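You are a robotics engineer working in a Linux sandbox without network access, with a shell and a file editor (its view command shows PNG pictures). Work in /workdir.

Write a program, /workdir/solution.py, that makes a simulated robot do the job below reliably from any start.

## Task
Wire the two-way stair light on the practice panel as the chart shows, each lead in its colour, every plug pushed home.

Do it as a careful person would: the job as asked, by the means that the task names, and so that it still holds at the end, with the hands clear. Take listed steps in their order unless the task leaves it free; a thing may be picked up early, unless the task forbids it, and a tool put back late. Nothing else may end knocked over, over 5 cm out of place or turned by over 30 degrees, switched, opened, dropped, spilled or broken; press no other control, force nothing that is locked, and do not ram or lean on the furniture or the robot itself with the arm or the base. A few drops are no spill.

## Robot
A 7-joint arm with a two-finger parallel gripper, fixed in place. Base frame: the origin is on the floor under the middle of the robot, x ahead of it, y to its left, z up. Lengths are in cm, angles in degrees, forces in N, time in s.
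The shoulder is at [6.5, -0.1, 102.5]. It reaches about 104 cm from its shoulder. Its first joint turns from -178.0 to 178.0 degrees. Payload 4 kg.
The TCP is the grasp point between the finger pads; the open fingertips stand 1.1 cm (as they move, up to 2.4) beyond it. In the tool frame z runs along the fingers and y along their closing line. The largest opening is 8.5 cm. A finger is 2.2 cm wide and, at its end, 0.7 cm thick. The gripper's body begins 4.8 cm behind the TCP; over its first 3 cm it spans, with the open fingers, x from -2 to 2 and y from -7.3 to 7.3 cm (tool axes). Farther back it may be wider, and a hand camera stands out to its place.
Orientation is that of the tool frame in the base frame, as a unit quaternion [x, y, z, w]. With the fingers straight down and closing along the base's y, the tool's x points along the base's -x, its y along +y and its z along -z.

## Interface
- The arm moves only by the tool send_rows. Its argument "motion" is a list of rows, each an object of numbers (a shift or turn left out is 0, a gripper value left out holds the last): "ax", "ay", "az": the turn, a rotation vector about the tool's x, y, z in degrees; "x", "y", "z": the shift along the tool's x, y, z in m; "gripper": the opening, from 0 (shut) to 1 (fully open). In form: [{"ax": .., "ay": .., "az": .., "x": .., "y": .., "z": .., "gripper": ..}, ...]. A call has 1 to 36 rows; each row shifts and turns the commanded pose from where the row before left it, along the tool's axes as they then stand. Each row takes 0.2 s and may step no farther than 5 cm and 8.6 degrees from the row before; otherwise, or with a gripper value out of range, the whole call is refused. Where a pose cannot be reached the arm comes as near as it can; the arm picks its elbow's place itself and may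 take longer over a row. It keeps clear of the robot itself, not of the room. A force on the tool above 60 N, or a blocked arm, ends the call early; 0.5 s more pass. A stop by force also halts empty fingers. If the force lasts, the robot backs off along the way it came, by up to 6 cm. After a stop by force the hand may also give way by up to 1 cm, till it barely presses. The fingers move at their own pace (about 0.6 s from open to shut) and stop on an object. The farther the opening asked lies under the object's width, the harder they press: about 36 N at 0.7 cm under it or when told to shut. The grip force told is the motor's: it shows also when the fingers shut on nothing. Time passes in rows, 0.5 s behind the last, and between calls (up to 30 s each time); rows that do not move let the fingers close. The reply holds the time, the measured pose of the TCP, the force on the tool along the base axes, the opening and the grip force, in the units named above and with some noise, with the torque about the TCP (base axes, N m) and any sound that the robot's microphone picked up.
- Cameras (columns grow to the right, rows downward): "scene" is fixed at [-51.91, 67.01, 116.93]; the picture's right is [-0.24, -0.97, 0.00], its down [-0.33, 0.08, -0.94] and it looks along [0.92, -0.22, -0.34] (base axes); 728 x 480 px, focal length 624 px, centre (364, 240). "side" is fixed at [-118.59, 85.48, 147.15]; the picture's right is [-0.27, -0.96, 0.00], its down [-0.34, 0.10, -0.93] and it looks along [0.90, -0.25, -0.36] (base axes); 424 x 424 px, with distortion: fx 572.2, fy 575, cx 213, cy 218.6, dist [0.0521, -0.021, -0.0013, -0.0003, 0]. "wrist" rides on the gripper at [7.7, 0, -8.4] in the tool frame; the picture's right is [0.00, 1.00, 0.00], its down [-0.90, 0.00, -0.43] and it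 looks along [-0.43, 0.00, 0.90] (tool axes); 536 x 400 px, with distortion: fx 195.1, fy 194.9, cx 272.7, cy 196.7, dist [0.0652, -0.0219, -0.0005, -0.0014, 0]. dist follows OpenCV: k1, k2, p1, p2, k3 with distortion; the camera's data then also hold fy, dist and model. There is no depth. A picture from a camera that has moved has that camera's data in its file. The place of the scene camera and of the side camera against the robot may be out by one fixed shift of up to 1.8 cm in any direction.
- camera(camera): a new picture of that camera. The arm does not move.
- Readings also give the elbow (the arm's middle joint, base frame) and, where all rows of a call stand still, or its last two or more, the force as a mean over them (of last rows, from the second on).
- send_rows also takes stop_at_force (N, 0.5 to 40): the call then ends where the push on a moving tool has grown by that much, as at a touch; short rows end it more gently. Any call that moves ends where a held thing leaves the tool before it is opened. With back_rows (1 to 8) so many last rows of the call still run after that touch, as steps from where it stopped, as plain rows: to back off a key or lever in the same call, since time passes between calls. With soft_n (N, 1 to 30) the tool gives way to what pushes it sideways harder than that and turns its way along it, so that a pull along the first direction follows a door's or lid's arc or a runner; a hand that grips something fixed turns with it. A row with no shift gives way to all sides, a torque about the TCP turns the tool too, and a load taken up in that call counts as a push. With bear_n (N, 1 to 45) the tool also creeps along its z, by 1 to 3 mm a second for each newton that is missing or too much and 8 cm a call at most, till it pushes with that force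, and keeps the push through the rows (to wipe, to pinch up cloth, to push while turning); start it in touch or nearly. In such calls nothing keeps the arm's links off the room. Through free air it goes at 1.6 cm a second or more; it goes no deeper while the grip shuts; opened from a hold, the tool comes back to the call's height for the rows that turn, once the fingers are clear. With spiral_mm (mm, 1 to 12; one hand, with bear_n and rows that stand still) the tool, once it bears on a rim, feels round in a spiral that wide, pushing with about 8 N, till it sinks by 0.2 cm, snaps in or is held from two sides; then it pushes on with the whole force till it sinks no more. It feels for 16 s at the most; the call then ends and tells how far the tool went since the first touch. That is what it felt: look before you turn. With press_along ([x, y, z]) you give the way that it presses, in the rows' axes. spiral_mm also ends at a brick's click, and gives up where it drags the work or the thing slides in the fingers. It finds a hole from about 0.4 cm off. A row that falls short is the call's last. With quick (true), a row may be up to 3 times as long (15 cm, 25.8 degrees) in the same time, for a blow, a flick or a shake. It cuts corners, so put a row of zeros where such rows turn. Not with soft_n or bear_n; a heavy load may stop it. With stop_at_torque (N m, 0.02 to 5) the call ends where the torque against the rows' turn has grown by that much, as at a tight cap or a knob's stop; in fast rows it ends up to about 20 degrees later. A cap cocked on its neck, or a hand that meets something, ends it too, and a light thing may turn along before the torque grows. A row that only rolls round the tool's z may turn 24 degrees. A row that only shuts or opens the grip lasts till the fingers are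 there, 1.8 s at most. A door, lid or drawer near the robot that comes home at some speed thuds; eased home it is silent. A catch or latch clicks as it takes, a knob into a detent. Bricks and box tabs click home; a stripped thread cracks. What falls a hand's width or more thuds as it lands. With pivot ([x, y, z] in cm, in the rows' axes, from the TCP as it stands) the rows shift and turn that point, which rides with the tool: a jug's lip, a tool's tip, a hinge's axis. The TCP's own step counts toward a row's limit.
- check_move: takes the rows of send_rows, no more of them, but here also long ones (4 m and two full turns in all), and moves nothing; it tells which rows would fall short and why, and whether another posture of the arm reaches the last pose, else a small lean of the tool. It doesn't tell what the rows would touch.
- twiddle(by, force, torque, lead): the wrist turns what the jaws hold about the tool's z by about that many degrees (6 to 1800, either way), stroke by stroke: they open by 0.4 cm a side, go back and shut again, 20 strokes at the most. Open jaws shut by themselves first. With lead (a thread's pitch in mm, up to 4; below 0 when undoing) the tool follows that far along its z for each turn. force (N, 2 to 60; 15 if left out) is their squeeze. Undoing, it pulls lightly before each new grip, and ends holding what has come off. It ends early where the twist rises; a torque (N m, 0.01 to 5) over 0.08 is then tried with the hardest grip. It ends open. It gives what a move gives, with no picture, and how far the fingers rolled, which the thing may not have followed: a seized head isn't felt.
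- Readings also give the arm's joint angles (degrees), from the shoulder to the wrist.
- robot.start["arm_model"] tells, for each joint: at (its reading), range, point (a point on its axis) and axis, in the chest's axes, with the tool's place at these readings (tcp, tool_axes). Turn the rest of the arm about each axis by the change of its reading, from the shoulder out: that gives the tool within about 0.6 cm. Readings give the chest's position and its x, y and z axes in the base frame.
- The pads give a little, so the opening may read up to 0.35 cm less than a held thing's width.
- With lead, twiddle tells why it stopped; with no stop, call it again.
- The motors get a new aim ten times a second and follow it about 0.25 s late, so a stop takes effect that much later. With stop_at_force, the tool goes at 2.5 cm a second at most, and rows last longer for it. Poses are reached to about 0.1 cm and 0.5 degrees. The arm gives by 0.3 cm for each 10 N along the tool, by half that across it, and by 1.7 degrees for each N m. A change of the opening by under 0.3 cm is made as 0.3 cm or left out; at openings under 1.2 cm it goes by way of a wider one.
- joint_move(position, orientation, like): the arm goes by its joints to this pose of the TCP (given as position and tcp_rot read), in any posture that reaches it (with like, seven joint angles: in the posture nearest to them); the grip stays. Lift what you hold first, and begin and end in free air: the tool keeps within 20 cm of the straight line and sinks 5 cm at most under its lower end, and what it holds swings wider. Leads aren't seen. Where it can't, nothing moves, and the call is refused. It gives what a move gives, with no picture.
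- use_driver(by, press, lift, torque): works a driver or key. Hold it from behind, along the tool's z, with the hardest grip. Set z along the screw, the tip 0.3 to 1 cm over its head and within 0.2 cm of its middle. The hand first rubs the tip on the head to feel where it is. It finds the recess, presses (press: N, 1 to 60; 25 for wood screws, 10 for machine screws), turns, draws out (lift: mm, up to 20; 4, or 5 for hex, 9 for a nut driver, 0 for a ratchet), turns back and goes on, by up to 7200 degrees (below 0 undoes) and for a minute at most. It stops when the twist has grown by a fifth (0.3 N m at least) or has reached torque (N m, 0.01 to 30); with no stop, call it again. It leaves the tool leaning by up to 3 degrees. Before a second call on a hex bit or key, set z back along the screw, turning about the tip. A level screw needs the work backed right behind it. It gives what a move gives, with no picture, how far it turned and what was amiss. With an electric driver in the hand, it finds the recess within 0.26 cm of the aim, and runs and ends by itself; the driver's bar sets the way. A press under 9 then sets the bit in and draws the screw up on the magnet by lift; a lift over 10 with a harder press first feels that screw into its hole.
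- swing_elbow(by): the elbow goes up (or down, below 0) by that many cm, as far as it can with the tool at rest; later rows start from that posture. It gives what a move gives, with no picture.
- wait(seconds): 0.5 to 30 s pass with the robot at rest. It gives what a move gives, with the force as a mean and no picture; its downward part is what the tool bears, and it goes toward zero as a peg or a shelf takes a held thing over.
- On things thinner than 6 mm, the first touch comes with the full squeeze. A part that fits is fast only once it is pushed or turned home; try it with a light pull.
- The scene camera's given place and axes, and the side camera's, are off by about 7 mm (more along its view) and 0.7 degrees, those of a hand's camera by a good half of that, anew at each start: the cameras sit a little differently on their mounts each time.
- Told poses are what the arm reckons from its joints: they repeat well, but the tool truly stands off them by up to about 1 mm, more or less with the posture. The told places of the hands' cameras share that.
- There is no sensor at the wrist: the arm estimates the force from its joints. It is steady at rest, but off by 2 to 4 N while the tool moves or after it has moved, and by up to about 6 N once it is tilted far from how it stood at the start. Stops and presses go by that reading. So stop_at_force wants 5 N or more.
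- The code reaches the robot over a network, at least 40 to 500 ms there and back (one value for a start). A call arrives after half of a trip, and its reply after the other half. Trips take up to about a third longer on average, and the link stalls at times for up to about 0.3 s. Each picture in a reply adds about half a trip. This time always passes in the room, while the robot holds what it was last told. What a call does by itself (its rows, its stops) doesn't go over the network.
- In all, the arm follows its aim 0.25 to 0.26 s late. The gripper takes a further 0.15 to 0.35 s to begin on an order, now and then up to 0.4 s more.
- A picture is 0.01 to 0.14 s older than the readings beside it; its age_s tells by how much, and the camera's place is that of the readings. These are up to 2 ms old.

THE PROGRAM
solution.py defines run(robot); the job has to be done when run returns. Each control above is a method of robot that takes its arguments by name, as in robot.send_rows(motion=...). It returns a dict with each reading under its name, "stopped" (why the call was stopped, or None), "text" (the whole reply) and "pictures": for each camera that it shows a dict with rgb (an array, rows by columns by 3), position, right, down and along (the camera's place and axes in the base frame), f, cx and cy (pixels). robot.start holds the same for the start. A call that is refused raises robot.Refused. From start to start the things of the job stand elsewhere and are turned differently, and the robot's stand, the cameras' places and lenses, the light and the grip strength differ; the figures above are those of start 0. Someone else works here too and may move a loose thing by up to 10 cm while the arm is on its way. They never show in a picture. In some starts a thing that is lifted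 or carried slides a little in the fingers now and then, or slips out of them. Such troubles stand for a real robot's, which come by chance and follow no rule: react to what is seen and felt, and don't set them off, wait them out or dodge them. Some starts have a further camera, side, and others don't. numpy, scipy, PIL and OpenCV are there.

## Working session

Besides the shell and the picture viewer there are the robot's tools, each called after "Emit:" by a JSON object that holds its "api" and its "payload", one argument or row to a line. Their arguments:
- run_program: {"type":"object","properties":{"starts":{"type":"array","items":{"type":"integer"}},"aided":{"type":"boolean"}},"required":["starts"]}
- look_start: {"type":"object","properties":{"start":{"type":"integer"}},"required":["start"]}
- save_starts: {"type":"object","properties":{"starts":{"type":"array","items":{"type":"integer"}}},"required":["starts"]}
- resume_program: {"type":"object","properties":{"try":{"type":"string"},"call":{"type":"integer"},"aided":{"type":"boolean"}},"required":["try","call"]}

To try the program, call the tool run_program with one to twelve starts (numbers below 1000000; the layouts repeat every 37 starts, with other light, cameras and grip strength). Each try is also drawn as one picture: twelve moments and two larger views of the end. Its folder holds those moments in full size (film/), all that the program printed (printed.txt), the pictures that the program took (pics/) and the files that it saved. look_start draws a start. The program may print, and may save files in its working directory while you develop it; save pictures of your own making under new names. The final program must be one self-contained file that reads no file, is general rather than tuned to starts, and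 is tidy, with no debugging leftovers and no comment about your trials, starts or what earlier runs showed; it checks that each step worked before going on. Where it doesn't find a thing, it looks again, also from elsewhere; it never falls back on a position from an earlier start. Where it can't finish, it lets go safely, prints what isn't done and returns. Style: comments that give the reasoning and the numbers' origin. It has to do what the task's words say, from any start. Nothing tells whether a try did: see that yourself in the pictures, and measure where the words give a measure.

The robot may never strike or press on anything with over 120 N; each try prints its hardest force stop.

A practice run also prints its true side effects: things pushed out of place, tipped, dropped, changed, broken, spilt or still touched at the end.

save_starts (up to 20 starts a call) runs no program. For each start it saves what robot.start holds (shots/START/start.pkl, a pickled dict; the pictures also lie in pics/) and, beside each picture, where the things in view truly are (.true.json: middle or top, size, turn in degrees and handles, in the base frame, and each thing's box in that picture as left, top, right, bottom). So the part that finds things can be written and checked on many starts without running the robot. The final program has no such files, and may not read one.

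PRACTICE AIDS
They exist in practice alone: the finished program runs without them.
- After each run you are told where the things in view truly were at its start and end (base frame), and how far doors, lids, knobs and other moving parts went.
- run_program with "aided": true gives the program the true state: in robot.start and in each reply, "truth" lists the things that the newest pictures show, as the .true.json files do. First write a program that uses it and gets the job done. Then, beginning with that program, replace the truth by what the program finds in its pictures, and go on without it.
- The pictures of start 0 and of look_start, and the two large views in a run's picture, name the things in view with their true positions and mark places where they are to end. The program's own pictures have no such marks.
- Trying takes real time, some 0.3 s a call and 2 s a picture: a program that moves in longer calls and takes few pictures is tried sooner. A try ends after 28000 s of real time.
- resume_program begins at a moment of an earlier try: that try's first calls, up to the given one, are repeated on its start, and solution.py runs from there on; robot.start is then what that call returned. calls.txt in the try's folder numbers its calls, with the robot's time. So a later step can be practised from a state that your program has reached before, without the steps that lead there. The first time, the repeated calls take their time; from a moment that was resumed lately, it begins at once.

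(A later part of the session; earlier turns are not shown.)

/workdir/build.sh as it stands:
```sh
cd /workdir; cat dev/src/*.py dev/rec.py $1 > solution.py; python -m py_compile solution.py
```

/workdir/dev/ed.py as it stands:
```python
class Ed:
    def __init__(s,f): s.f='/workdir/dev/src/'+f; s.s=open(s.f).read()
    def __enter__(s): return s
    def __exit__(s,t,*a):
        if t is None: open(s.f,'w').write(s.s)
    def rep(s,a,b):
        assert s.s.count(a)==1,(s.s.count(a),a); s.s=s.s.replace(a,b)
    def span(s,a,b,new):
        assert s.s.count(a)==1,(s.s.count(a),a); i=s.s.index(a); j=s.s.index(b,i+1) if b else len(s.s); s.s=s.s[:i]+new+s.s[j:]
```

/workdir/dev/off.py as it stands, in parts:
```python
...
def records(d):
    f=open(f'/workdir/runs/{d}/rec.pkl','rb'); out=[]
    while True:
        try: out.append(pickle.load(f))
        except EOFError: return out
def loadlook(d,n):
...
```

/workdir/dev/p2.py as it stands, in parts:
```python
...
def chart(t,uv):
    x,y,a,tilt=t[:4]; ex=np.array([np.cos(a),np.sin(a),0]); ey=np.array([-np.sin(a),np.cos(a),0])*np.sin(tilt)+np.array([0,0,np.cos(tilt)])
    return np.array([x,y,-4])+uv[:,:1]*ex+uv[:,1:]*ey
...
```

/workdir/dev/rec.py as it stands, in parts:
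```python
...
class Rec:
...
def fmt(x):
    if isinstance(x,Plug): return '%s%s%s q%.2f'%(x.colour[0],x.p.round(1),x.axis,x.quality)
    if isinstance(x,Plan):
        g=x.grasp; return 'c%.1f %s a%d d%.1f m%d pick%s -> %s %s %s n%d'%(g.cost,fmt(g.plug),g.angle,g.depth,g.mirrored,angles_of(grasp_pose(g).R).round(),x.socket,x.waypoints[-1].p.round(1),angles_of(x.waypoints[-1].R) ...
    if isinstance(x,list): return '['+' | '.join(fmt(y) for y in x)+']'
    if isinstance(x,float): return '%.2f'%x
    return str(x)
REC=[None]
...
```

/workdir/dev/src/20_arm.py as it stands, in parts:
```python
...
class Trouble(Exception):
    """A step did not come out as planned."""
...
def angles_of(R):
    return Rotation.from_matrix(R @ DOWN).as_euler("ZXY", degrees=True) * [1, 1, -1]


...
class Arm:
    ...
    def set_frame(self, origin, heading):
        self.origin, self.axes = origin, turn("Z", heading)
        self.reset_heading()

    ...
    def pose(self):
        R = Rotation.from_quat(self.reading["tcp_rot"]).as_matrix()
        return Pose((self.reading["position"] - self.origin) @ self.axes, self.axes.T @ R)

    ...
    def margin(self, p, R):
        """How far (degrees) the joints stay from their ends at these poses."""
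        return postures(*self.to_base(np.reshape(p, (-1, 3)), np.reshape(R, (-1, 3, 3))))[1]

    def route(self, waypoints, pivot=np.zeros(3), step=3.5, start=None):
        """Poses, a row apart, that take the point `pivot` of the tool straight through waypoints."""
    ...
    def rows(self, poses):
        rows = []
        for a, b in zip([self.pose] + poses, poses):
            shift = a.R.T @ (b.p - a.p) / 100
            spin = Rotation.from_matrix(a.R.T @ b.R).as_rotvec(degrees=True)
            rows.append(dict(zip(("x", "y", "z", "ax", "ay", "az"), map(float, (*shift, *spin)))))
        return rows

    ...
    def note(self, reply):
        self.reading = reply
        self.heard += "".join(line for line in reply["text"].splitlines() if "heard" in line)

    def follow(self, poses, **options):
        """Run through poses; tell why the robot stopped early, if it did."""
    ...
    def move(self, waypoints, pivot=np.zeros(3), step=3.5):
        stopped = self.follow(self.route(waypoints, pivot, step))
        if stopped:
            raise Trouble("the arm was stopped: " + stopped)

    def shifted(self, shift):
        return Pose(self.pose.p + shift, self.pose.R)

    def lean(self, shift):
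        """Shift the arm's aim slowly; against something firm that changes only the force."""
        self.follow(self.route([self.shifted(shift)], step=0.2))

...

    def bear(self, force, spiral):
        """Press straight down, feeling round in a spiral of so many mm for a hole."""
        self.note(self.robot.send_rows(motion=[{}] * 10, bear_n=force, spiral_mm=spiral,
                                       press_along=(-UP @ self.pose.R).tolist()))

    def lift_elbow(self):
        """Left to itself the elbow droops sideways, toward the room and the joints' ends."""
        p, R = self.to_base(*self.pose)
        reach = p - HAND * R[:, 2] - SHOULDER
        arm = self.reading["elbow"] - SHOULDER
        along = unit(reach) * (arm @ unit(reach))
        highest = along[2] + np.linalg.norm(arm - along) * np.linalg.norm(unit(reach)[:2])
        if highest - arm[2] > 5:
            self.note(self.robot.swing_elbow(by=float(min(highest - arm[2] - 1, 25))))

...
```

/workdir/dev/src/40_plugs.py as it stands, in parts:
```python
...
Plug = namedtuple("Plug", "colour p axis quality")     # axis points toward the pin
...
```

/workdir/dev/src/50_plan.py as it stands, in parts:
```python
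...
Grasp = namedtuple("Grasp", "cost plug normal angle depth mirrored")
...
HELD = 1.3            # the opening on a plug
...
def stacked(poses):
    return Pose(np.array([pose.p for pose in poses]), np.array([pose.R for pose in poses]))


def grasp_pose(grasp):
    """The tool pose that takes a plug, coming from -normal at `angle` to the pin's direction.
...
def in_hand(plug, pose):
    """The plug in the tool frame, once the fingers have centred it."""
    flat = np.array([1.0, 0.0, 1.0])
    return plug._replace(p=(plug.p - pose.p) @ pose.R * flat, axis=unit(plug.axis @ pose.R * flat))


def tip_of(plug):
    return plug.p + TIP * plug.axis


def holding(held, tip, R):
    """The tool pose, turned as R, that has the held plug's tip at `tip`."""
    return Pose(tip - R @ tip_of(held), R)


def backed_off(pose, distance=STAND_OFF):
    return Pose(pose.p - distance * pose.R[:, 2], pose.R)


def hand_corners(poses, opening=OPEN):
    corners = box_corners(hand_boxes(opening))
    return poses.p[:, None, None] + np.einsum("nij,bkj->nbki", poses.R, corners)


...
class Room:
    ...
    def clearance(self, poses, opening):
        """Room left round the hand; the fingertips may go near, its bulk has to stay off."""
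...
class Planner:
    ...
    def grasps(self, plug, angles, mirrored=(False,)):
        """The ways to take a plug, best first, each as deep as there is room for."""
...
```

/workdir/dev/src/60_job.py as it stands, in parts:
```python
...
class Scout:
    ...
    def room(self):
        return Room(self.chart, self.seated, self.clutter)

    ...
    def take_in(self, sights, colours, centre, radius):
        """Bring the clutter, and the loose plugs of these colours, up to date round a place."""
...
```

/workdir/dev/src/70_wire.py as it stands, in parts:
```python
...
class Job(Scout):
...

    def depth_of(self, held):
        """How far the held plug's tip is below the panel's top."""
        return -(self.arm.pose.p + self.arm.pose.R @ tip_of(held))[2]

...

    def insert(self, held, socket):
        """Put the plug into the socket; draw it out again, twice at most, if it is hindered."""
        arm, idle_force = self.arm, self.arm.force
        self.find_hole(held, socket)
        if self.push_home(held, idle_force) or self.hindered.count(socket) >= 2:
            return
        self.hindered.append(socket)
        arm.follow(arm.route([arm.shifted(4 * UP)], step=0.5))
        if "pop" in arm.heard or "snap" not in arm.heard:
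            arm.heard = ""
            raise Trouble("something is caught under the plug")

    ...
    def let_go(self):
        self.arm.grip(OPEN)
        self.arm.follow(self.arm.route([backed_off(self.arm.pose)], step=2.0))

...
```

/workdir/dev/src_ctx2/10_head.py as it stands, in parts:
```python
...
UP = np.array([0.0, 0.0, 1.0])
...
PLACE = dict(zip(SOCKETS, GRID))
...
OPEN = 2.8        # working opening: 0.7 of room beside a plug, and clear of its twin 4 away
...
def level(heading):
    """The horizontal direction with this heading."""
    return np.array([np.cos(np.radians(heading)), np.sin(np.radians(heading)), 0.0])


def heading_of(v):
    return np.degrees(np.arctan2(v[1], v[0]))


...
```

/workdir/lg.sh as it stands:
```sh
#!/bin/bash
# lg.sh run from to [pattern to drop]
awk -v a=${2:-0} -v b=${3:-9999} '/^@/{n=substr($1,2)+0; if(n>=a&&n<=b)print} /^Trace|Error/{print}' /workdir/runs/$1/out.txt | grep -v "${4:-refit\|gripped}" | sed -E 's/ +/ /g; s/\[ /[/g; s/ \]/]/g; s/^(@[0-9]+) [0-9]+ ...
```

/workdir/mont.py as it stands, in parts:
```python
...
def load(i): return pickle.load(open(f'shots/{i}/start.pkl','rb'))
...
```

View /workdir/v/a.png

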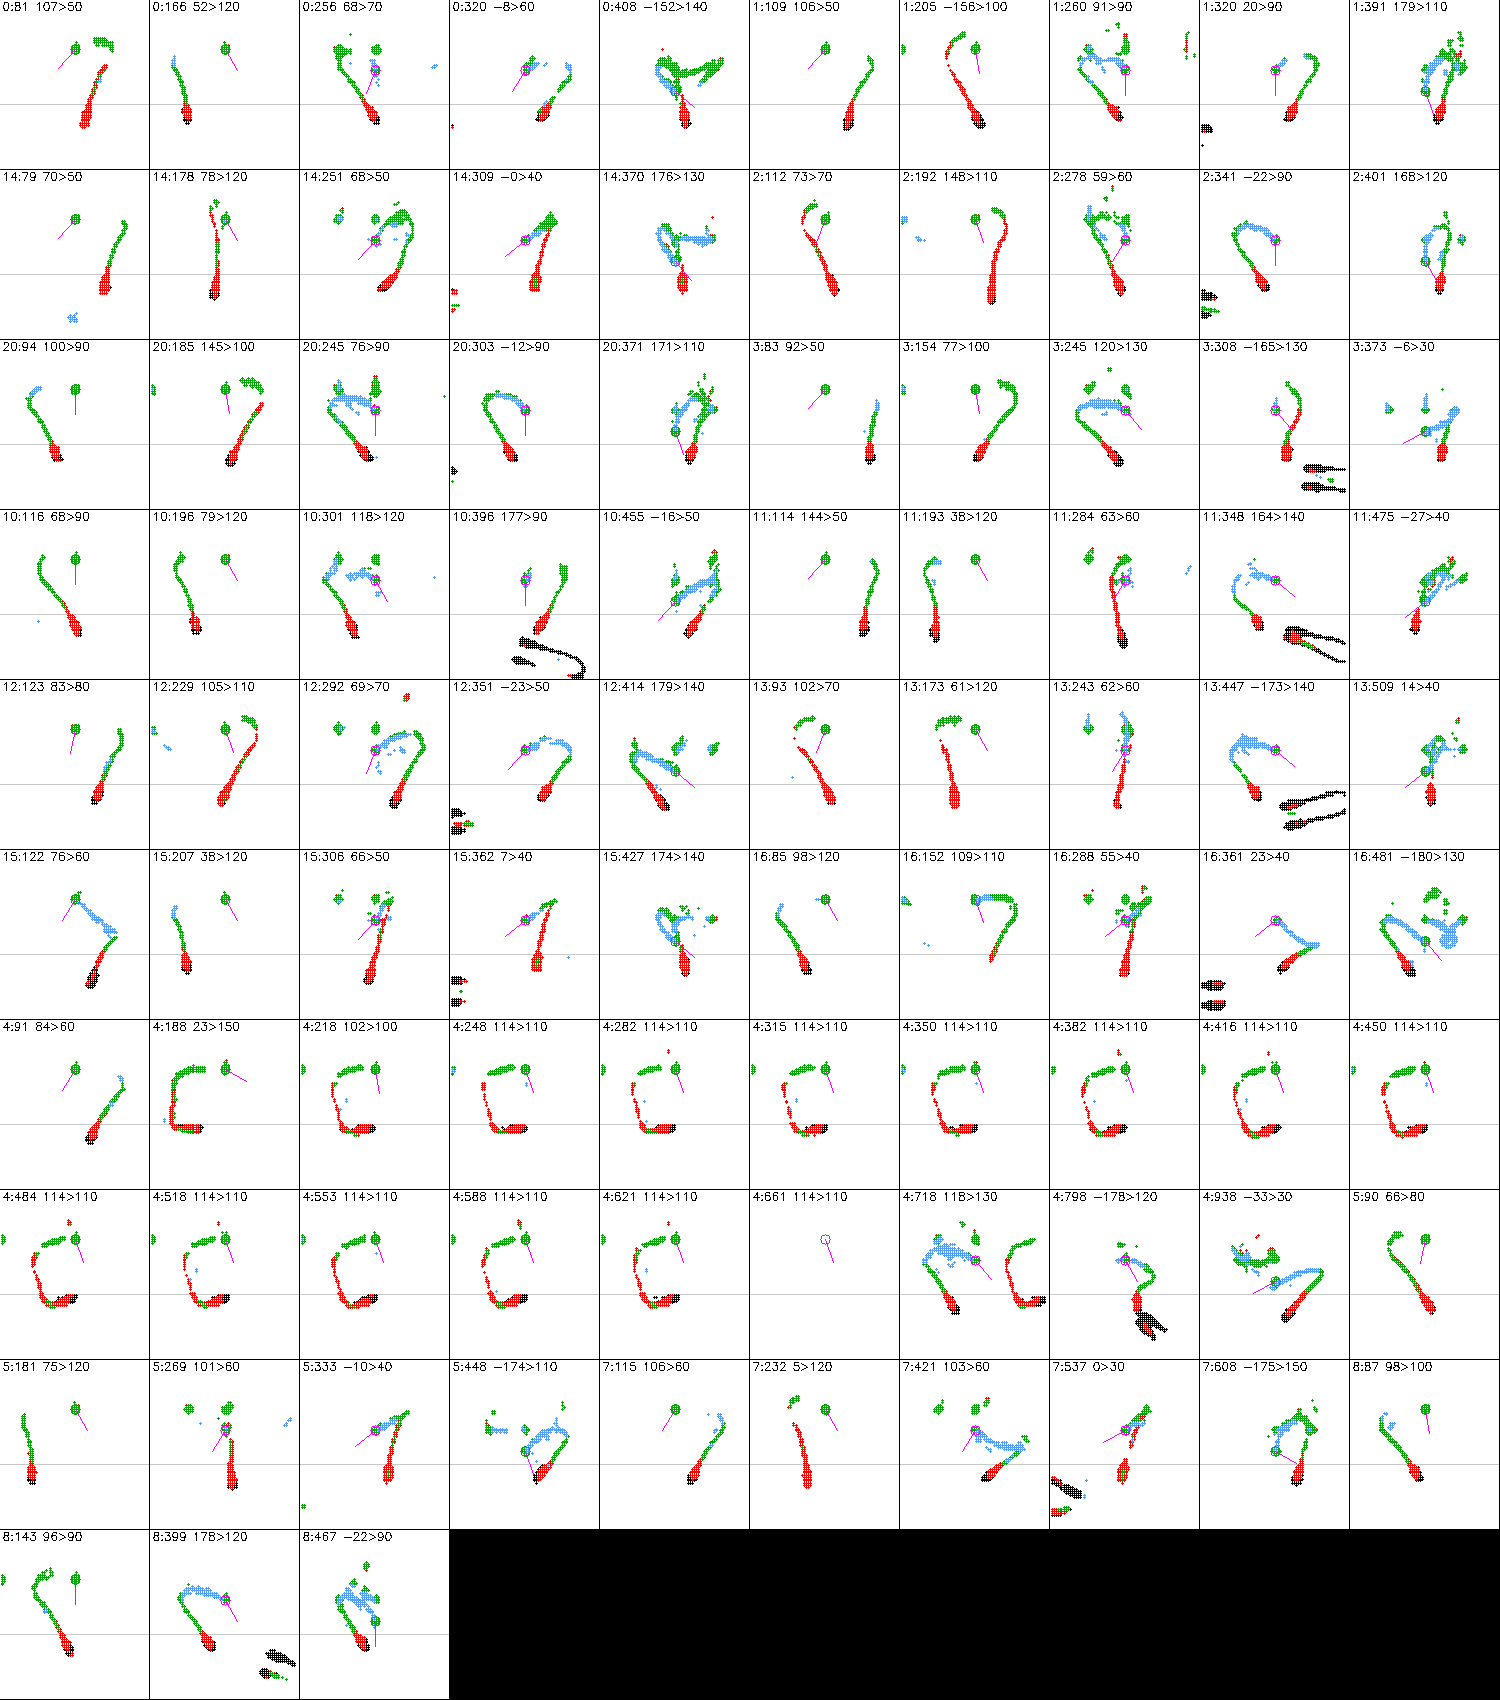

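```bash
cd /workdir/dev; cat > rims.py <<'E'
import re,os,sys,numpy as np
def vec(s): return np.array([float(x) for x in s.split()])
for run in sorted(os.listdir('/workdir/runs')):
    if run[:3] not in sys.argv[1].split(','): continue
    cur=None; L=[]
    for l in open(f'/workdir/runs/{run}/out.txt'):
        if not l.startswith('@'): continue
        k=l.split()[2]
        if k=='plan':
            m=re.search(r'plan c\S+ (\w)\[(.*?)\]\[(.*?)\] q\S+ a(\d+) d(\S+) m\d pick\[(.*?)\] -> (.*?) \[(.*?)\] \[(.*?)\] n(\d)',l)
            cur=dict(n=l.split()[0],m=m,ev=[],rim=False,w=0); L.append(cur)
        elif k=='gripped': cur['w']=l.split()[3]
        elif k=='lowered':
            d=float(l.split()[3]); cur['ev'].append('L%.2f'%d); cur['rim']|=d<0.25
        elif k=='spiral':
            v=vec(re.search(r'\[(.*?)\]',l)[1]); h=np.radians(vec(cur['m'][9])[0])
            cur['ev'].append('S(%.2f %.2f d%.2f)'%(v[0]*np.cos(h)+v[1]*np.sin(h),-v[0]*np.sin(h)+v[1]*np.cos(h),-v[2]))
        elif k=='pushed':
            v=vec(re.search(r'\[(.*?)\]',l)[1]); cur['ev'].append('%.0f:%s%s'%(v[2],l.split(']')[1].split()[0],'*' if 'snap' in l else ''))
    for c in L:
        if c['rim']:
            m=c['m']; e=c['ev']; i=max(j for j,x in enumerate(e) if x[0] in 'LS')
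            print(run[9:],c['n'],m[1],'a'+m[4],'d'+m[5],'w'+c['w'],vec(m[6]).astype(int),'>%d'%vec(m[9])[0],' '.join(e[:i+1]),'|',' '.join(e[i+1:][::2]+e[-1:]))
E
python rims.py 012,013 | sed -E 's/ +/ /g' | cut -c1-230
```

```text
1 @346 y a64 d0.5 w1.28 [179 0 -26] >110 L0.03 S(0.57 -0.06 d0.48) | 11:0.49 24:0.51 34:0.70 25:2.04
1 @500 b a72 d0.5 w1.28 [ 45 0 -18] >90 L-0.04 S(0.18 -0.05 d1.05) | 10:1.05 13:1.52*
14 @440 b a64 d0.5 w1.32 [ 75 0 -26] >90 L-0.04 S(-0.24 0.65 d0.11) L0.09 S(0.79 -0.06 d0.41) L0.47 S(0.68 -0.06 d0.61) | 12:0.68 25:0.75 16:1.85*
2 @71 r a64 d0.5 w1.32 [ 73 0 -26] >70 L-0.14 S(0.61 -0.03 d0.30) L-0.05 S(-0.06 0.72 d0.01) L0.29 S(0.24 -0.07 d0.97) | 12:0.98 18:1.55* 18:1.55*
2 @192 r a64 d1.1 w1.29 [86 0 1] >90 L0.05 S(-0.12 -0.05 d0.94) | 11:0.94 24:1.10 37:1.10 34:1.63*
20 @94 r a48 d1.1 w1.32 [ 96 -17 4] >100 L0.06 S(-0.08 -0.06 d0.85) | 6:0.88 23:0.86 35:0.89 36:1.79* 36:1.79*
20 @153 r a64 d0.5 w1.32 [145 0 -26] >100 L0.03 S(0.10 -0.03 d0.98) | 10:0.99 22:1.01 26:1.65* 26:1.65*
20 @185 r a64 d1.1 w1.35 [71 10 11] >90 L-0.06 S(-0.21 -0.07 d0.52) | 11:0.51 23:0.55 26:1.58* 26:1.58*
3 @52 r a72 d0.5 w1.29 [ 92 0 -18] >50 L0.09 S(-0.08 0.04 d1.03) | 12:1.03 24:1.25 26:1.69*
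3 @83 r a64 d1.1 w1.32 [80 -8 20] >70 L-0.04 S(0.20 0.08 d0.42) L0.40 S(-0.01 0.05 d0.43) L-0.08 S(-0.03 0.08 d0.53) | 11:0.58 24:0.61 27:1.95* 27:1.95*
3 @154 r a64 d0.8 w1.32 [85 26 23] >90 L0.06 S(0.03 0.12 d1.05) | 12:1.05 24:1.18 25:1.66*
10 @455 y a64 d1.1 w1.41 [64 10 10] >60 L-0.10 S(-0.11 0.07 d0.91) | 10:0.91 18:1.39* 18:1.39*
12 @88 r a64 d0.5 w1.27 [ 83 0 -26] >80 L-0.05 S(0.38 0.09 d0.87) | 11:0.87 22:1.08 24:1.45*
16 @111 r a64 d0.5 w1.28 [109 0 -26] >110 L-0.16 S(-0.10 0.72 d-0.01) L-0.01 S(0.73 0.28 d0.02) L0.04 S(0.98 0.01 d0.46) | 13:0.45 26:0.43 32:0.90 29:1.96
16 @318 y a56 d0.5 w1.28 [ 23 0 -34] >40 L-0.04 S(-0.55 -0.31 d0.27) L0.26 S(-0.51 0.65 d0.35) L0.33 S(1.52 0.02 d0.72) | 12:0.71 25:0.85 33:1.19 28:2.16
4 @900 y a64 d0.5 w1.28 [-33 0 -26] >30 L0.09 S(-0.64 0.33 d0.30) L0.30 S(-0.53 0.54 d0.32) L0.32 S(0.91 0.03 d0.67) | 14:0.67 26:0.71 28:1.53 36:2.16
4 @1001 y a48 d0.5 w1.41 [110 51 25] >120 L-0.04 S(0.50 -0.08 d0.57) | 12:0.64 18:1.42 29:1.63*
5 @57 r a64 d0.5 w1.28 [ 66 0 -26] >80 L-0.04 S(-0.03 0.01 d1.03) | 11:1.03 20:1.41* 20:1.41*
5 @232 r a72 d0.5 w1.31 [101 0 -18] >60 L-0.18 S(0.26 0.01 d0.27) L0.30 S(-0.10 -0.01 d0.94) | 10:0.95 22:1.21 33:1.60* 33:1.60*
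5 @333 y a64 d1.1 w1.37 [ 87 12 -14] >70 L0.16 S(-0.08 0.02 d1.03) | 14:1.04 26:1.04 37:1.05 32:1.78*
5 @367 y a64 d0.5 w1.28 [176 0 -26] >130 L0.10 S(0.43 0.04 d0.57) | 12:0.66 26:0.74 25:1.74 46:1.83 47:1.85
5 @412 y a80 d0.5 w1.40 [-174 0 -10] >110 L0.24 S(-0.18 0.06 d0.62) | 15:0.63 27:0.65 39:0.65 35:1.38 40:2.04
5 @621 g a64 d0.5 w1.28 [105 0 -26] >70 L0.05 S(0.08 -0.02 d0.97) | 13:0.97 16:1.57* 16:1.57*
7 @455 y a64 d0.5 w1.32 [170 0 -26] >150 L-0.31 S(-0.16 0.47 d0.23) L0.24 S(0.89 0.06 d0.61) | 12:0.60 26:0.59 29:1.20 47:1.80 46:1.80
7 @537 y a64 d1.1 w1.32 [ 80 12 -19] >60 L0.14 S(-0.12 0.02 d1.21) | 14:1.21 26:1.25 25:1.70*
7 @721 g a72 d0.5 w1.32 [114 0 -18] >70 L-0.62 S(0.94 0.39 d-0.02) L0.35 S(0.07 0.02 d0.47) | 15:0.49 28:0.57 20:1.69 40:2.11* 40:2.11*
8 @87 r a64 d0.8 w1.40 [ 96 -26 21] >120 L0.13 S(0.22 0.18 d1.00) | 7:1.06 25:1.18 23:1.80*
8 @369 y a64 d0.5 w1.28 [178 0 -26] >120 L0.18 S(0.38 0.20 d0.70) | 11:0.78 23:0.92 23:1.98* 23:1.98*
8 @497 b a72 d0.5 w1.28 [ 97 0 -18] >110 L0.01 S(0.17 0.24 d1.02) | 11:1.06 17:1.65* 17:1.65*
```

```bash
cd /workdir/dev; python - <<'E'
from ed import Ed
with Ed('20_arm.py') as e:
    e.span('    def bear(self, force, spiral):','    def lift_elbow','''    def bear(self, force, rows, **options):
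        """Keep pressing straight down through the rows."""
        self.note(self.robot.send_rows(motion=rows, bear_n=force, **options,
                                       press_along=(-UP @ self.pose.R).tolist()))

''')
with Ed('70_wire.py') as e:
    e.span('    def depth_of(self, held):','    def insert(', '''    def tip(self, held):
        return self.arm.pose.p + self.arm.pose.R @ tip_of(held)

    def depth_of(self, held):
        """How far the held plug's tip is below the panel's top."""
        return -self.tip(held)[2]

    def find_hole(self, held, socket):
        """Lower the pin into the socket as far as the catch; on the rim, feel round for the hole.

        A plug can only turn in the fingers about their closing line, and its cord turns it so
        that the pin points toward the hand. Such a pin jams some 0.6 deep, until the hand, drawn
        back over the socket, levers the plug upright.
        """
        arm, R = self.arm, self.arm.pose.R
        ahead = level(angles_of(R)[0])
        for offset in (0, 0.7, 0, -0.7, 1.3):
            spot = PLACE[socket] + offset * ahead
            if self.depth_of(held) > -0.4:
                arm.move([arm.shifted((self.depth_of(held) + 0.7) * UP),
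                          holding(held, spot + 0.7 * UP, R)])
            arm.follow(arm.route([holding(held, spot - 0.9 * UP, R)], step=0.15), stop_at_force=8)
            log("lowered", self.depth_of(held), arm.force)
            if self.depth_of(held) < 0.7:
                arm.bear(10, [{}] * 10, spiral_mm=7)
                log("spiral", self.tip(held) - PLACE[socket], arm.reading["stopped"])
            for beyond in (-0.4, -0.4, 0.4):
                if 0.4 < self.depth_of(held) < 0.8:
                    shift = (beyond + (PLACE[socket] - self.tip(held)) @ ahead) * ahead
                    arm.bear(10, arm.rows(arm.route([arm.shifted(shift)], step=0.1)) + [{}] * 3)
                    log("levered", beyond, (self.tip(held) - PLACE[socket]) @ ahead, self.depth_of(held), arm.force @ ahead, arm.force[2])
            if self.depth_of(held) > 0.55:
                return
        raise Trouble("the pin does not find the hole")

    def push_home(self, held, idle_force):
        """Press straight down, harder each time, until the plug snaps in; tell if it went freely.

        Arm and pads together give 0.04 cm per newton along the tool and 0.06 across it. The
        sideways force is kept at nothing, because it would jam the pin.
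        """
        arm, along = self.arm, self.arm.pose.R[:, 2]
        give = 0.06 * np.eye(3) - 0.02 * np.outer(along, along)
        freely = True
        for force in (14, 21, 27, 33, 39, 45, 50, 50):
            # The snap comes just short of home, so 21 N are given in any case.
            slid_down = hand_corners(stacked([arm.pose]), HELD)[0, 0, :, 2].min() < 0
            if ("snap" in arm.heard and force > 21) or slid_down or not arm.opening > 1.0:
                break
            depth = self.depth_of(held)
            arm.lean(give @ (arm.force - idle_force - force * UP))
            log("pushed", arm.force - idle_force, self.depth_of(held), arm.heard)
            if arm.reading["stopped"]:
                break
            # Under a hard push a plug jumps the last 0.45; onto a cord it only creeps.
            freely = force < 39 or self.depth_of(held) - depth > 0.3
        arm.lean(give @ (arm.force - idle_force - 3 * UP))
        log("eased", arm.force - idle_force)
        return freely

''')
E
cat > res_ins.py <<'E'
from off import *
import re,os
# builds a resume harness for insertion experiments: args run:call
cfg=[]
for a in sys.argv[1:]:
    run,n=a.split(':'); n=int(n)
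    plan=[l for l in open(f'/workdir/runs/{run}/out.txt') if l.startswith('@') and ' plan ' in l and int(l.split()[0][1:])<=n][-1]
    m=re.search(r' a(\d+) d(\S+) m\d pick\[(.*?)\] -> (.*?) \[',plan)
    look=max(int(f[4:7]) for f in os.listdir(f'/workdir/runs/{run}') if f.startswith('look') and len(f)==11 and int(f[4:7])<=n)
    L=pickle.load(open(f'/workdir/runs/{run}/look{look:03d}.pkl','rb'))
    r=records(run)[n][2]
    cfg.append((list(r['position']),L['origin'].tolist(),float(heading_of(L['axes'][:,0])),int(m[1]),float(m[2]),m[4]))
    print(a,r['position'],m[4])
open('resume.py','w').write('CFG=%r\n'%cfg+'''
def run(robot):
    REC[0]=rb=Rec(robot); job=Job(rb); arm=job.arm
    _,o,h,a,d,socket=min(CFG,key=lambda c:np.linalg.norm(np.array(c[0])-robot.start['position']))
    arm.set_frame(np.array(o),h)
    g=Grasp(0,Plug('red',np.zeros(3),level(0),1),-UP,a,d,False); held=in_hand(g.plug,grasp_pose(g))
    global log
    def log(*a): print(*[fmt(x)[:24] for x in a],end='; ')
    try:
        idle=arm.force; job.find_hole(held,socket); print(job.push_home(held,idle)); job.let_go()
    except Trouble as t: print(t)
''')
E
grep -n -B3 "^@123 .*lowered" ../runs/013_start16/out.txt | cut -c1-120; python res_ins.py 013_start16:122 013_start16:325 013_start4:907 013_start5:374 013_start5:422 013_start7:466 013_start7:728; sh ../build.sh dev/resume.py; head -c 600 ../runs/013_start16/calls.txt
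```

```text
142-  #121 send_ 36  t 249.2 p [57.62, 23.95, 84.61] F [-2.6, -0.4, 1.2] w 1.28 q [-44, 84, -73, 114, -62, -9, 151] 
143-  #122 send_ 2  t 250.2 p [58.94, 25.43, 82.78] F [-2.6, 0.6, 1.5] w 1.28 q [-41, 88, -73, 111, -58, -11, 150] 
144-  #123 send_ 11 {'stop_at_force': 8} t 252.6 p [58.86, 25.42, 82.2] F [-3.3, 0.6, 2.2] w 1.28 q [-41, 89, -73, 111, 
145:@123 220s lowered -0.16 [-2.76 -1.91  2.2 ]
013_start16:122 [58.94, 25.43, 82.78] switch B C
013_start16:325 [54.73, 24.66, 83.17] switch B 1
013_start4:907 [48.04, 25.67, 82.76] switch B 2
013_start5:374 [44.95, 35.1, 82.82] switch A 2
013_start5:422 [49.47, 30.24, 82.14] switch B 2
013_start7:466 [38.17, 34.62, 82.68] switch A 1
013_start7:728 [22.37, 43.61, 82.52] supply E
1 1.7 s send_rows
2 2.5 s send_rows
3 3.3 s send_rows
4 9.4 s joint_move
5 9.5 s check_move
6 10.6 s send_rows
7 10.7 s camera
8 10.9 s check_move
9 14.6 s send_rows
10 14.7 s camera
11 16.5 s swing_elbow
12 16.6 s check_move
13 23.0 s send_rows
14 23.1 s camera
15 23.3 s check_move
16 28.9 s send_rows
17 28.9 s camera
18 32.2 s swing_elbow
19 33.3 s send_rows
20 34.3 s send_rows
21 45.4 s joint_move
22 45.5 s check_move
23 47.3 s send_rows
24 47.4 s camera
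25 47.6 s check_move
26 53.6 s send_rows
27 53.7 s camera
28 53.9 s check_move
29 59.5 s send_rows
30 59.6 s camera
31 60.7 s send_rows
32
```

Emit:
{"api": "resume_program", "payload": {
  "try": "013_start16",
  "call": 122
}}

```text
start 16: the program ran to its end; ended at 363 s after 28 calls; force stops 0; side effects: none; picture: runs/014_start16/film.png
truly, at the start (base frame, cm): red patch lead middle [27.8, 56.0, 74.4]; red patch plug middle [21.1, 50.2, 74.7], turned -38.0 degrees; red patch plug middle [24.3, 48.0, 74.6], turned -37.0 degrees; red patch lead middle [19.6, 54.1, 74.3]; red patch plug middle [10.9, 54.9, 74.6], turned -82.0 degrees; red patch plug middle [11.4, 50.9, 74.6], turned -80.0 degrees; red patch lead middle [74.0, 6.5, 74.6]; red patch plug middle [68.8, -0.6, 74.7], turned -26.0 degrees; red patch plug middle [71.7, -1.8, 74.7], turned -28.0 degrees; yellow patch lead middle [32.2, 28.0, 74.3]; yellow patch plug middle [36.5, 20.8, 74.6], turned 45.0 degrees; yellow patch plug middle [39.3, 23.6, 74.6], turned 45.0 degrees; yellow patch lead middle [59.7, 8.4, 74.3]; yellow patch plug middle [53.0, 13.3, 74.6], turned -112.0 degrees; yellow patch plug middle [51.5, 9.6, 74.6], turned -112.0 degrees; black patch lead middle [34.3, 47.9, 74.3]
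truly, at the end (base frame, cm): red patch lead middle [47.5, 42.1, 87.3]; red patch plug middle [44.1, 43.1, 79.2], turned -12.0 degrees; red patch plug middle [49.4, 37.9, 79.2], turned -15.0 degrees; red patch lead middle [19.6, 54.2, 74.3]; red patch plug middle [10.9, 54.9, 74.6], turned -82.0 degrees; red patch plug middle [11.4, 50.9, 74.6], turned -80.0 degrees; red patch lead middle [60.6, 22.1, 80.4]; red patch plug middle [59.8, 27.4, 79.7], turned -48.0 degrees; red patch plug middle [51.3, 15.8, 75.8], turned -49.0 degrees; yellow patch lead middle [32.2, 28.0, 74.3]; yellow patch plug middle [36.5, 20.8, 74.6], turned 45.0 degrees; yellow patch plug middle [39.3, 23.6, 74.6], turned 45.0 degrees; yellow patch lead middle [59.7, 8.4, 74.3]; yellow patch plug middle [53.0, 13.3, 74.6], turned -113.0 degrees; yellow patch plug middle [51.5, 9.6, 74.6], turned -112.0 degrees; black patch lead middle [34.3, 47.9, 74.3]
lowered -0.14 [-2.76 -1.91  2.2 ]; spiral [ 0.09 -0.67  0.01] None; lowered -0.00 [-1.2  -3.04  2.3 ]; spiral [-0.29  0.72 -0.36] stopped in row 10: it sa; lowered 0.02 [-1.13 -1.98  1.7 ]; spiral [-0.22  0.71 -0.11] None; lowered 0.12 [-2.9  -2.76  2.5 ]; spiral [-0.26 -0.58 -0.17] None; lowered 0.15 [-0.28 -1.84  2.7 ]; spiral [-0.42  1.14 -0.54] stopped in row 10: it sa; levered -0.40 0.01 0.69 7.46 10.10; levered -0.40 -0.03 0.70 16.37 9.50; levered 0.40 -0.03 0.70 6.02 8.80; pushed [ 0.07  1.48 14.1 ] 0.70 ; pushed [ 0.21  1.06 18.6 ] 0.70 ; pushed [-2.62  8.98  5.  ] 1.96 ; pushed [ 1.91 -6.72 28.3 ] 1.96 ; pushed [ 1.34 -0.64 39.2 ] 1.95 ; pushed [ 1.06  0.92 44.1 ] 1.95 ; pushed [-0.21  0.64 48.8 ] 1.95 ; pushed [ 0.    0.42 50.5 ] 1.95 ; eased [-0.5 -5.3  8.4]; False
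```

Emit:
{"api": "resume_program", "payload": {
  "try": "013_start5",
  "call": 374
}}

```text
start 5: the program ran to its end; ended at 848 s after 14 calls; force stops 0; side effects: none; picture: runs/015_start5/film.png
truly, at the start (base frame, cm): red patch lead middle [25.0, 62.1, 74.3]; red patch plug middle [16.2, 60.9, 74.6], turned -69.0 degrees; red patch plug middle [17.7, 57.2, 74.6], turned -69.0 degrees; red patch lead middle [22.9, 82.1, 74.3]; red patch plug middle [17.0, 75.5, 74.6], turned -29.0 degrees; red patch plug middle [20.5, 73.6, 74.6], turned -29.0 degrees; red patch lead middle [73.9, 21.2, 74.3]; red patch plug middle [66.5, 16.4, 74.6], turned -44.0 degrees; red patch plug middle [69.4, 13.6, 74.6], turned -44.0 degrees; yellow patch lead middle [24.9, 43.7, 74.3]; yellow patch plug middle [28.6, 36.2, 74.6], turned 40.0 degrees; yellow patch plug middle [31.6, 38.8, 74.6], turned 40.0 degrees; yellow patch lead middle [51.2, 15.2, 74.3]; yellow patch plug middle [48.2, 22.9, 74.6], turned -145.0 degrees; yellow patch plug middle [44.9, 20.7, 74.6], turned -145.0 degrees; black patch lead middle [35.2, 64.8, 74.3]
truly, at the end (base frame, cm): red patch lead middle [45.0, 53.3, 86.6]; red patch plug middle [40.6, 53.8, 79.2], turned -32.0 degrees; red patch plug middle [45.8, 48.5, 79.2], turned -55.0 degrees; red patch lead middle [47.5, 46.2, 86.9]; red patch plug middle [51.1, 43.2, 79.2], turned -133.0 degrees; red patch plug middle [42.9, 45.5, 79.2], turned -73.0 degrees; red patch lead middle [60.0, 37.2, 87.1]; red patch plug middle [56.3, 38.0, 79.2], turned -47.0 degrees; red patch plug middle [61.5, 32.8, 79.2], turned -15.0 degrees; yellow patch lead middle [46.1, 40.3, 81.1]; yellow patch plug middle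 [45.1, 37.3, 79.5], turned -4.0 degrees; yellow patch plug middle [41.5, 33.1, 78.1], turned -26.0 degrees; yellow patch lead middle [51.8, 36.8, 86.2]; yellow patch plug middle [48.1, 40.3, 79.2], turned -157.0 degrees; yellow patch plug middle [53.3, 35.1, 79.2], turned -94.0 degrees; black patch lead middle [35.2, 64.8, 74.3]
lowered 0.08 [1.56 0.14 1.4 ]; spiral [-0.28  0.28 -0.58] stopped in row 10: it sa; levered -0.40 0.01 1.18 4.02 9.20; pushed [-2.34  1.2  11.9 ] 1.29 ; pushed [-0.21 -1.77 19.  ] 1.36 ; pushed [ 0.07 -0.49 26.2 ] 1.43 ; pushed [ 0.21  1.2  30.3 ] 1.53 ; pushed [-0.92  0.92 34.  ] 1.71 ; pushed [ 0.36 -1.2  42.7 ] 1.77 ; pushed [ 0.   -0.99 46.8 ] 1.79 ; pushed [-0.57 -0.   47.1 ] 1.82 ; eased [ 1.41  1.56 12.7 ]; False
```

Emit:
{"api": "resume_program", "payload": {
  "try": "013_start16",
  "call": 325
}}

```text
start 16: the program ran to its end; ended at 720 s after 8 calls; force stops 0; side effects: none; picture: runs/016_start16/film.png
truly, at the start (base frame, cm): red patch lead middle [27.8, 56.0, 74.4]; red patch plug middle [21.1, 50.2, 74.7], turned -38.0 degrees; red patch plug middle [24.3, 48.0, 74.6], turned -37.0 degrees; red patch lead middle [19.6, 54.1, 74.3]; red patch plug middle [10.9, 54.9, 74.6], turned -82.0 degrees; red patch plug middle [11.4, 50.9, 74.6], turned -80.0 degrees; red patch lead middle [74.0, 6.5, 74.6]; red patch plug middle [68.8, -0.6, 74.7], turned -26.0 degrees; red patch plug middle [71.7, -1.8, 74.7], turned -28.0 degrees; yellow patch lead middle [32.2, 28.0, 74.3]; yellow patch plug middle [36.5, 20.8, 74.6], turned 45.0 degrees; yellow patch plug middle [39.3, 23.6, 74.6], turned 45.0 degrees; yellow patch lead middle [59.7, 8.4, 74.3]; yellow patch plug middle [53.0, 13.3, 74.6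], turned -112.0 degrees; yellow patch plug middle [51.5, 9.6, 74.6], turned -112.0 degrees; black patch lead middle [34.3, 47.9, 74.3]
truly, at the end (base frame, cm): red patch lead middle [47.5, 42.1, 87.3]; red patch plug middle [44.1, 43.1, 79.2], turned -12.0 degrees; red patch plug middle [49.4, 37.9, 79.2], turned -15.0 degrees; red patch lead middle [51.1, 33.9, 87.5]; red patch plug middle [54.6, 32.6, 79.5], turned -124.0 degrees; red patch plug middle [46.4, 34.9, 79.3], turned -93.0 degrees; red patch lead middle [65.3, 27.4, 85.1]; red patch plug middle [59.8, 27.4, 79.2], turned -47.0 degrees; red patch plug middle [65.1, 22.2, 79.2], turned -1.0 degrees; yellow patch lead middle [32.2, 28.0, 74.3]; yellow patch plug middle [36.5, 20.8, 74.6], turned 45.0 degrees; yellow patch plug middle [39.3, 23.6, 74.6], turned 45.0 degrees; yellow patch lead middle [59.5, 22.3, 80.9]; yellow patch plug middle [52.0, 16.6, 77.9], turned -134.0 degrees; yellow patch plug middle [56.8, 24.4, 79.2], turned -94.0 degrees; black patch lead middle [34.3, 47.9, 74.3]
lowered 0.68 [2.12 0.42 5.9 ]; spiral [-0.15 -0.14 -0.98] stopped in row 10: it sa; pushed [1.84 0.71 8.8 ] 1.11 ; pushed [ 0.42  0.28 13.  ] 1.53 heard: snap; eased [-0.21  0.21  4.3 ]; True
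```

```bash
cd /workdir; W=250 ./lg.sh 013_start8 150 215 "refit\|gripped\|pushed\|lowered\|spiral" | head -20; cd dev; cat > t8.py <<'E'
from off import *
import os
n=sorted(int(f[4:7]) for f in os.listdir('/workdir/runs/013_start8') if f.startswith('look'))
print(n)
job,vs,L=loadlook('013_start8',n[6]); 
plugs=job.take_in(vs,['red'],L['centre'],26); print(plugs, job.arm.shoulder, job.chart.p, heading_of(job.chart.R[:,0]))
pl=job.planner
for p in plugs:
    for m in (False,True):
      for a in (48,56,64,72,80,90,105,120,135):
        g=Grasp(0,p,-UP,a,0.5,m); po=stacked([grasp_pose(g)]); b=stacked([backed_off(grasp_pose(g))])
        print(m,a,angles_of(po.R[0]).round(),job.arm.margin(*po),job.arm.margin(*b),job.room.clearance(po,OPEN),len(pl.grasps(p,(a,),(m,))))
E
python t8.py
```

```text
@171 found [switch A C | fuse OUT] [35.59 3.88 -3.33] [r[38.8 6.3 -3.3][0.59 -0.81 0] q0.91 | r[35.5 4 -3.3][0.59 -0.81 0] q0.88]
@171 trouble there is no way to take the plug
@183 found [switch A C | fuse OUT] [38.78 6.28 -3.33] [r[38.8 6.3 -3.3][0.59 -0.81 0] q0.89 | r[35.5 3.9 -3.3][0.59 -0.81 0] q0.88]
@183 trouble there is no way to take the plug
@196 found [switch A C | fuse OUT] [38.79 6.26 -3.33] [r[38.8 6.2 -3.3][0.59 -0.81 0] q0.90 | r[35.5 3.9 -3.3][0.59 -0.81 0] q0.88]
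@196 trouble there is no way to take the plug
@208 found [switch A C | fuse OUT] [38.77 6.25 -3.33] [r[38.8 6.3 -3.3][0.59 -0.81 0] q0.89 | r[35.5 3.9 -3.3][0.59 -0.81 0] q0.87]
@208 trouble there is no way to take the plug
[39, 55, 87, 115, 143, 171, 183, 196, 208, 220, 233, 245, 257, 270, 282, 295, 308, 320, 332, 345, 357, 369, 399, 437, 467, 497, 524, 557, 585, 616]
[Plug(colour='red', p=array([38.79,  6.26, -3.33]), axis=array([ 0.59, -0.81,  0.  ]), quality=np.float64(0.8920251426321031)), Plug(colour='red', p=array([35.53,  3.94, -3.33]), axis=array([ 0.59, -0.81,  0.  ]), quality=np.float64(0.8794734379703997))] [-16.27 -58.33  24.52] [-11.4  22.7  -4. ] 4.0
False 48 [126.   0. -42.] [-9.98] [-9.98] [0.17] 0
False 56 [126.   0. -34.] [-9.97] [-9.98] [0.17] 0
False 64 [126.   0. -26.] [-9.97] [-9.97] [0.17] 0
False 72 [126.   0. -18.] [-9.97] [-9.97] [0.17] 0
False 80 [126.   0. -10.] [-9.97] [-9.97] [0.17] 0
False 90 [126.   0.  -0.] [-9.97] [-9.97] [0.17] 0
False 105 [126.   0.  15.] [-9.97] [-9.97] [0.17] 0
False 120 [126.   0.  30.] [-9.97] [-9.97] [-2.5] 0
False 135 [126.   0.  45.] [-90.] [-9.97] [-6.6] 0
True 48 [-54.   0.  42.] [-9.98] [-9.98] [0.17] 0
True 56 [-54.   0.  34.] [-9.97] [-9.98] [0.17] 0
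True 64 [-54.   0.  26.] [-9.97] [-9.97] [0.17] 0
True 72 [-54.   0.  18.] [-9.97] [-9.97] [0.17] 0
True 80 [-54.   0.  10.] [-9.97] [-9.97] [0.17] 0
True 90 [-54.   0.   0.] [-9.97] [-9.97] [0.17] 0
True 105 [-54.   0. -15.] [-9.97] [-9.97] [0.17] 0
True 120 [-54.   0. -30.] [-9.97] [-9.97] [-2.5] 0
True 135 [-54.   0. -45.] [-90.] [-9.97] [-6.6] 0
False 48 [126.   0. -42.] [-9.97] [-9.97] [0.17] 0
False 56 [126.   0. -34.] [-9.97] [-9.97] [0.17] 0
False 64 [126.   0. -26.] [-9.97] [-9.97] [0.17] 0
False 72 [126.   0. -18.] [-9.97] [-9.97] [0.17] 0
False 80 [126.   0. -10.] [-9.97] [-9.97] [0.17] 0
False 90 [126.   0.  -0.] [-9.97] [-9.97] [0.17] 0
False 105 [126.   0.  15.] [-9.97] [-9.97] [0.17] 0
False 120 [126.   0.  30.] [-9.97] [-9.97] [0.17] 0
False 135 [126.   0.  45.] [-90.] [-9.97] [-3.37] 0
True 48 [-54.   0.  42.] [-9.97] [-9.97] [0.17] 0
True 56 [-54.   0.  34.] [-9.97] [-9.97] [0.17] 0
True 64 [-54.  -0.  26.] [-9.97] [-9.97] [0.17] 0
True 72 [-54.   0.  18.] [-9.97] [-9.97] [0.17] 0
True 80 [-54.   0.  10.] [-9.97] [-9.97] [0.17] 0
True 90 [-54.   0.   0.] [-9.97] [-9.97] [0.17] 0
True 105 [-54.   0. -15.] [-9.97] [-9.97] [0.17] 0
True 120 [-54.   0. -30.] [-9.97] [-9.97] [0.17] 0
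True 135 [-54.   0. -45.] [-90.] [-9.97] [-3.37] 0
```

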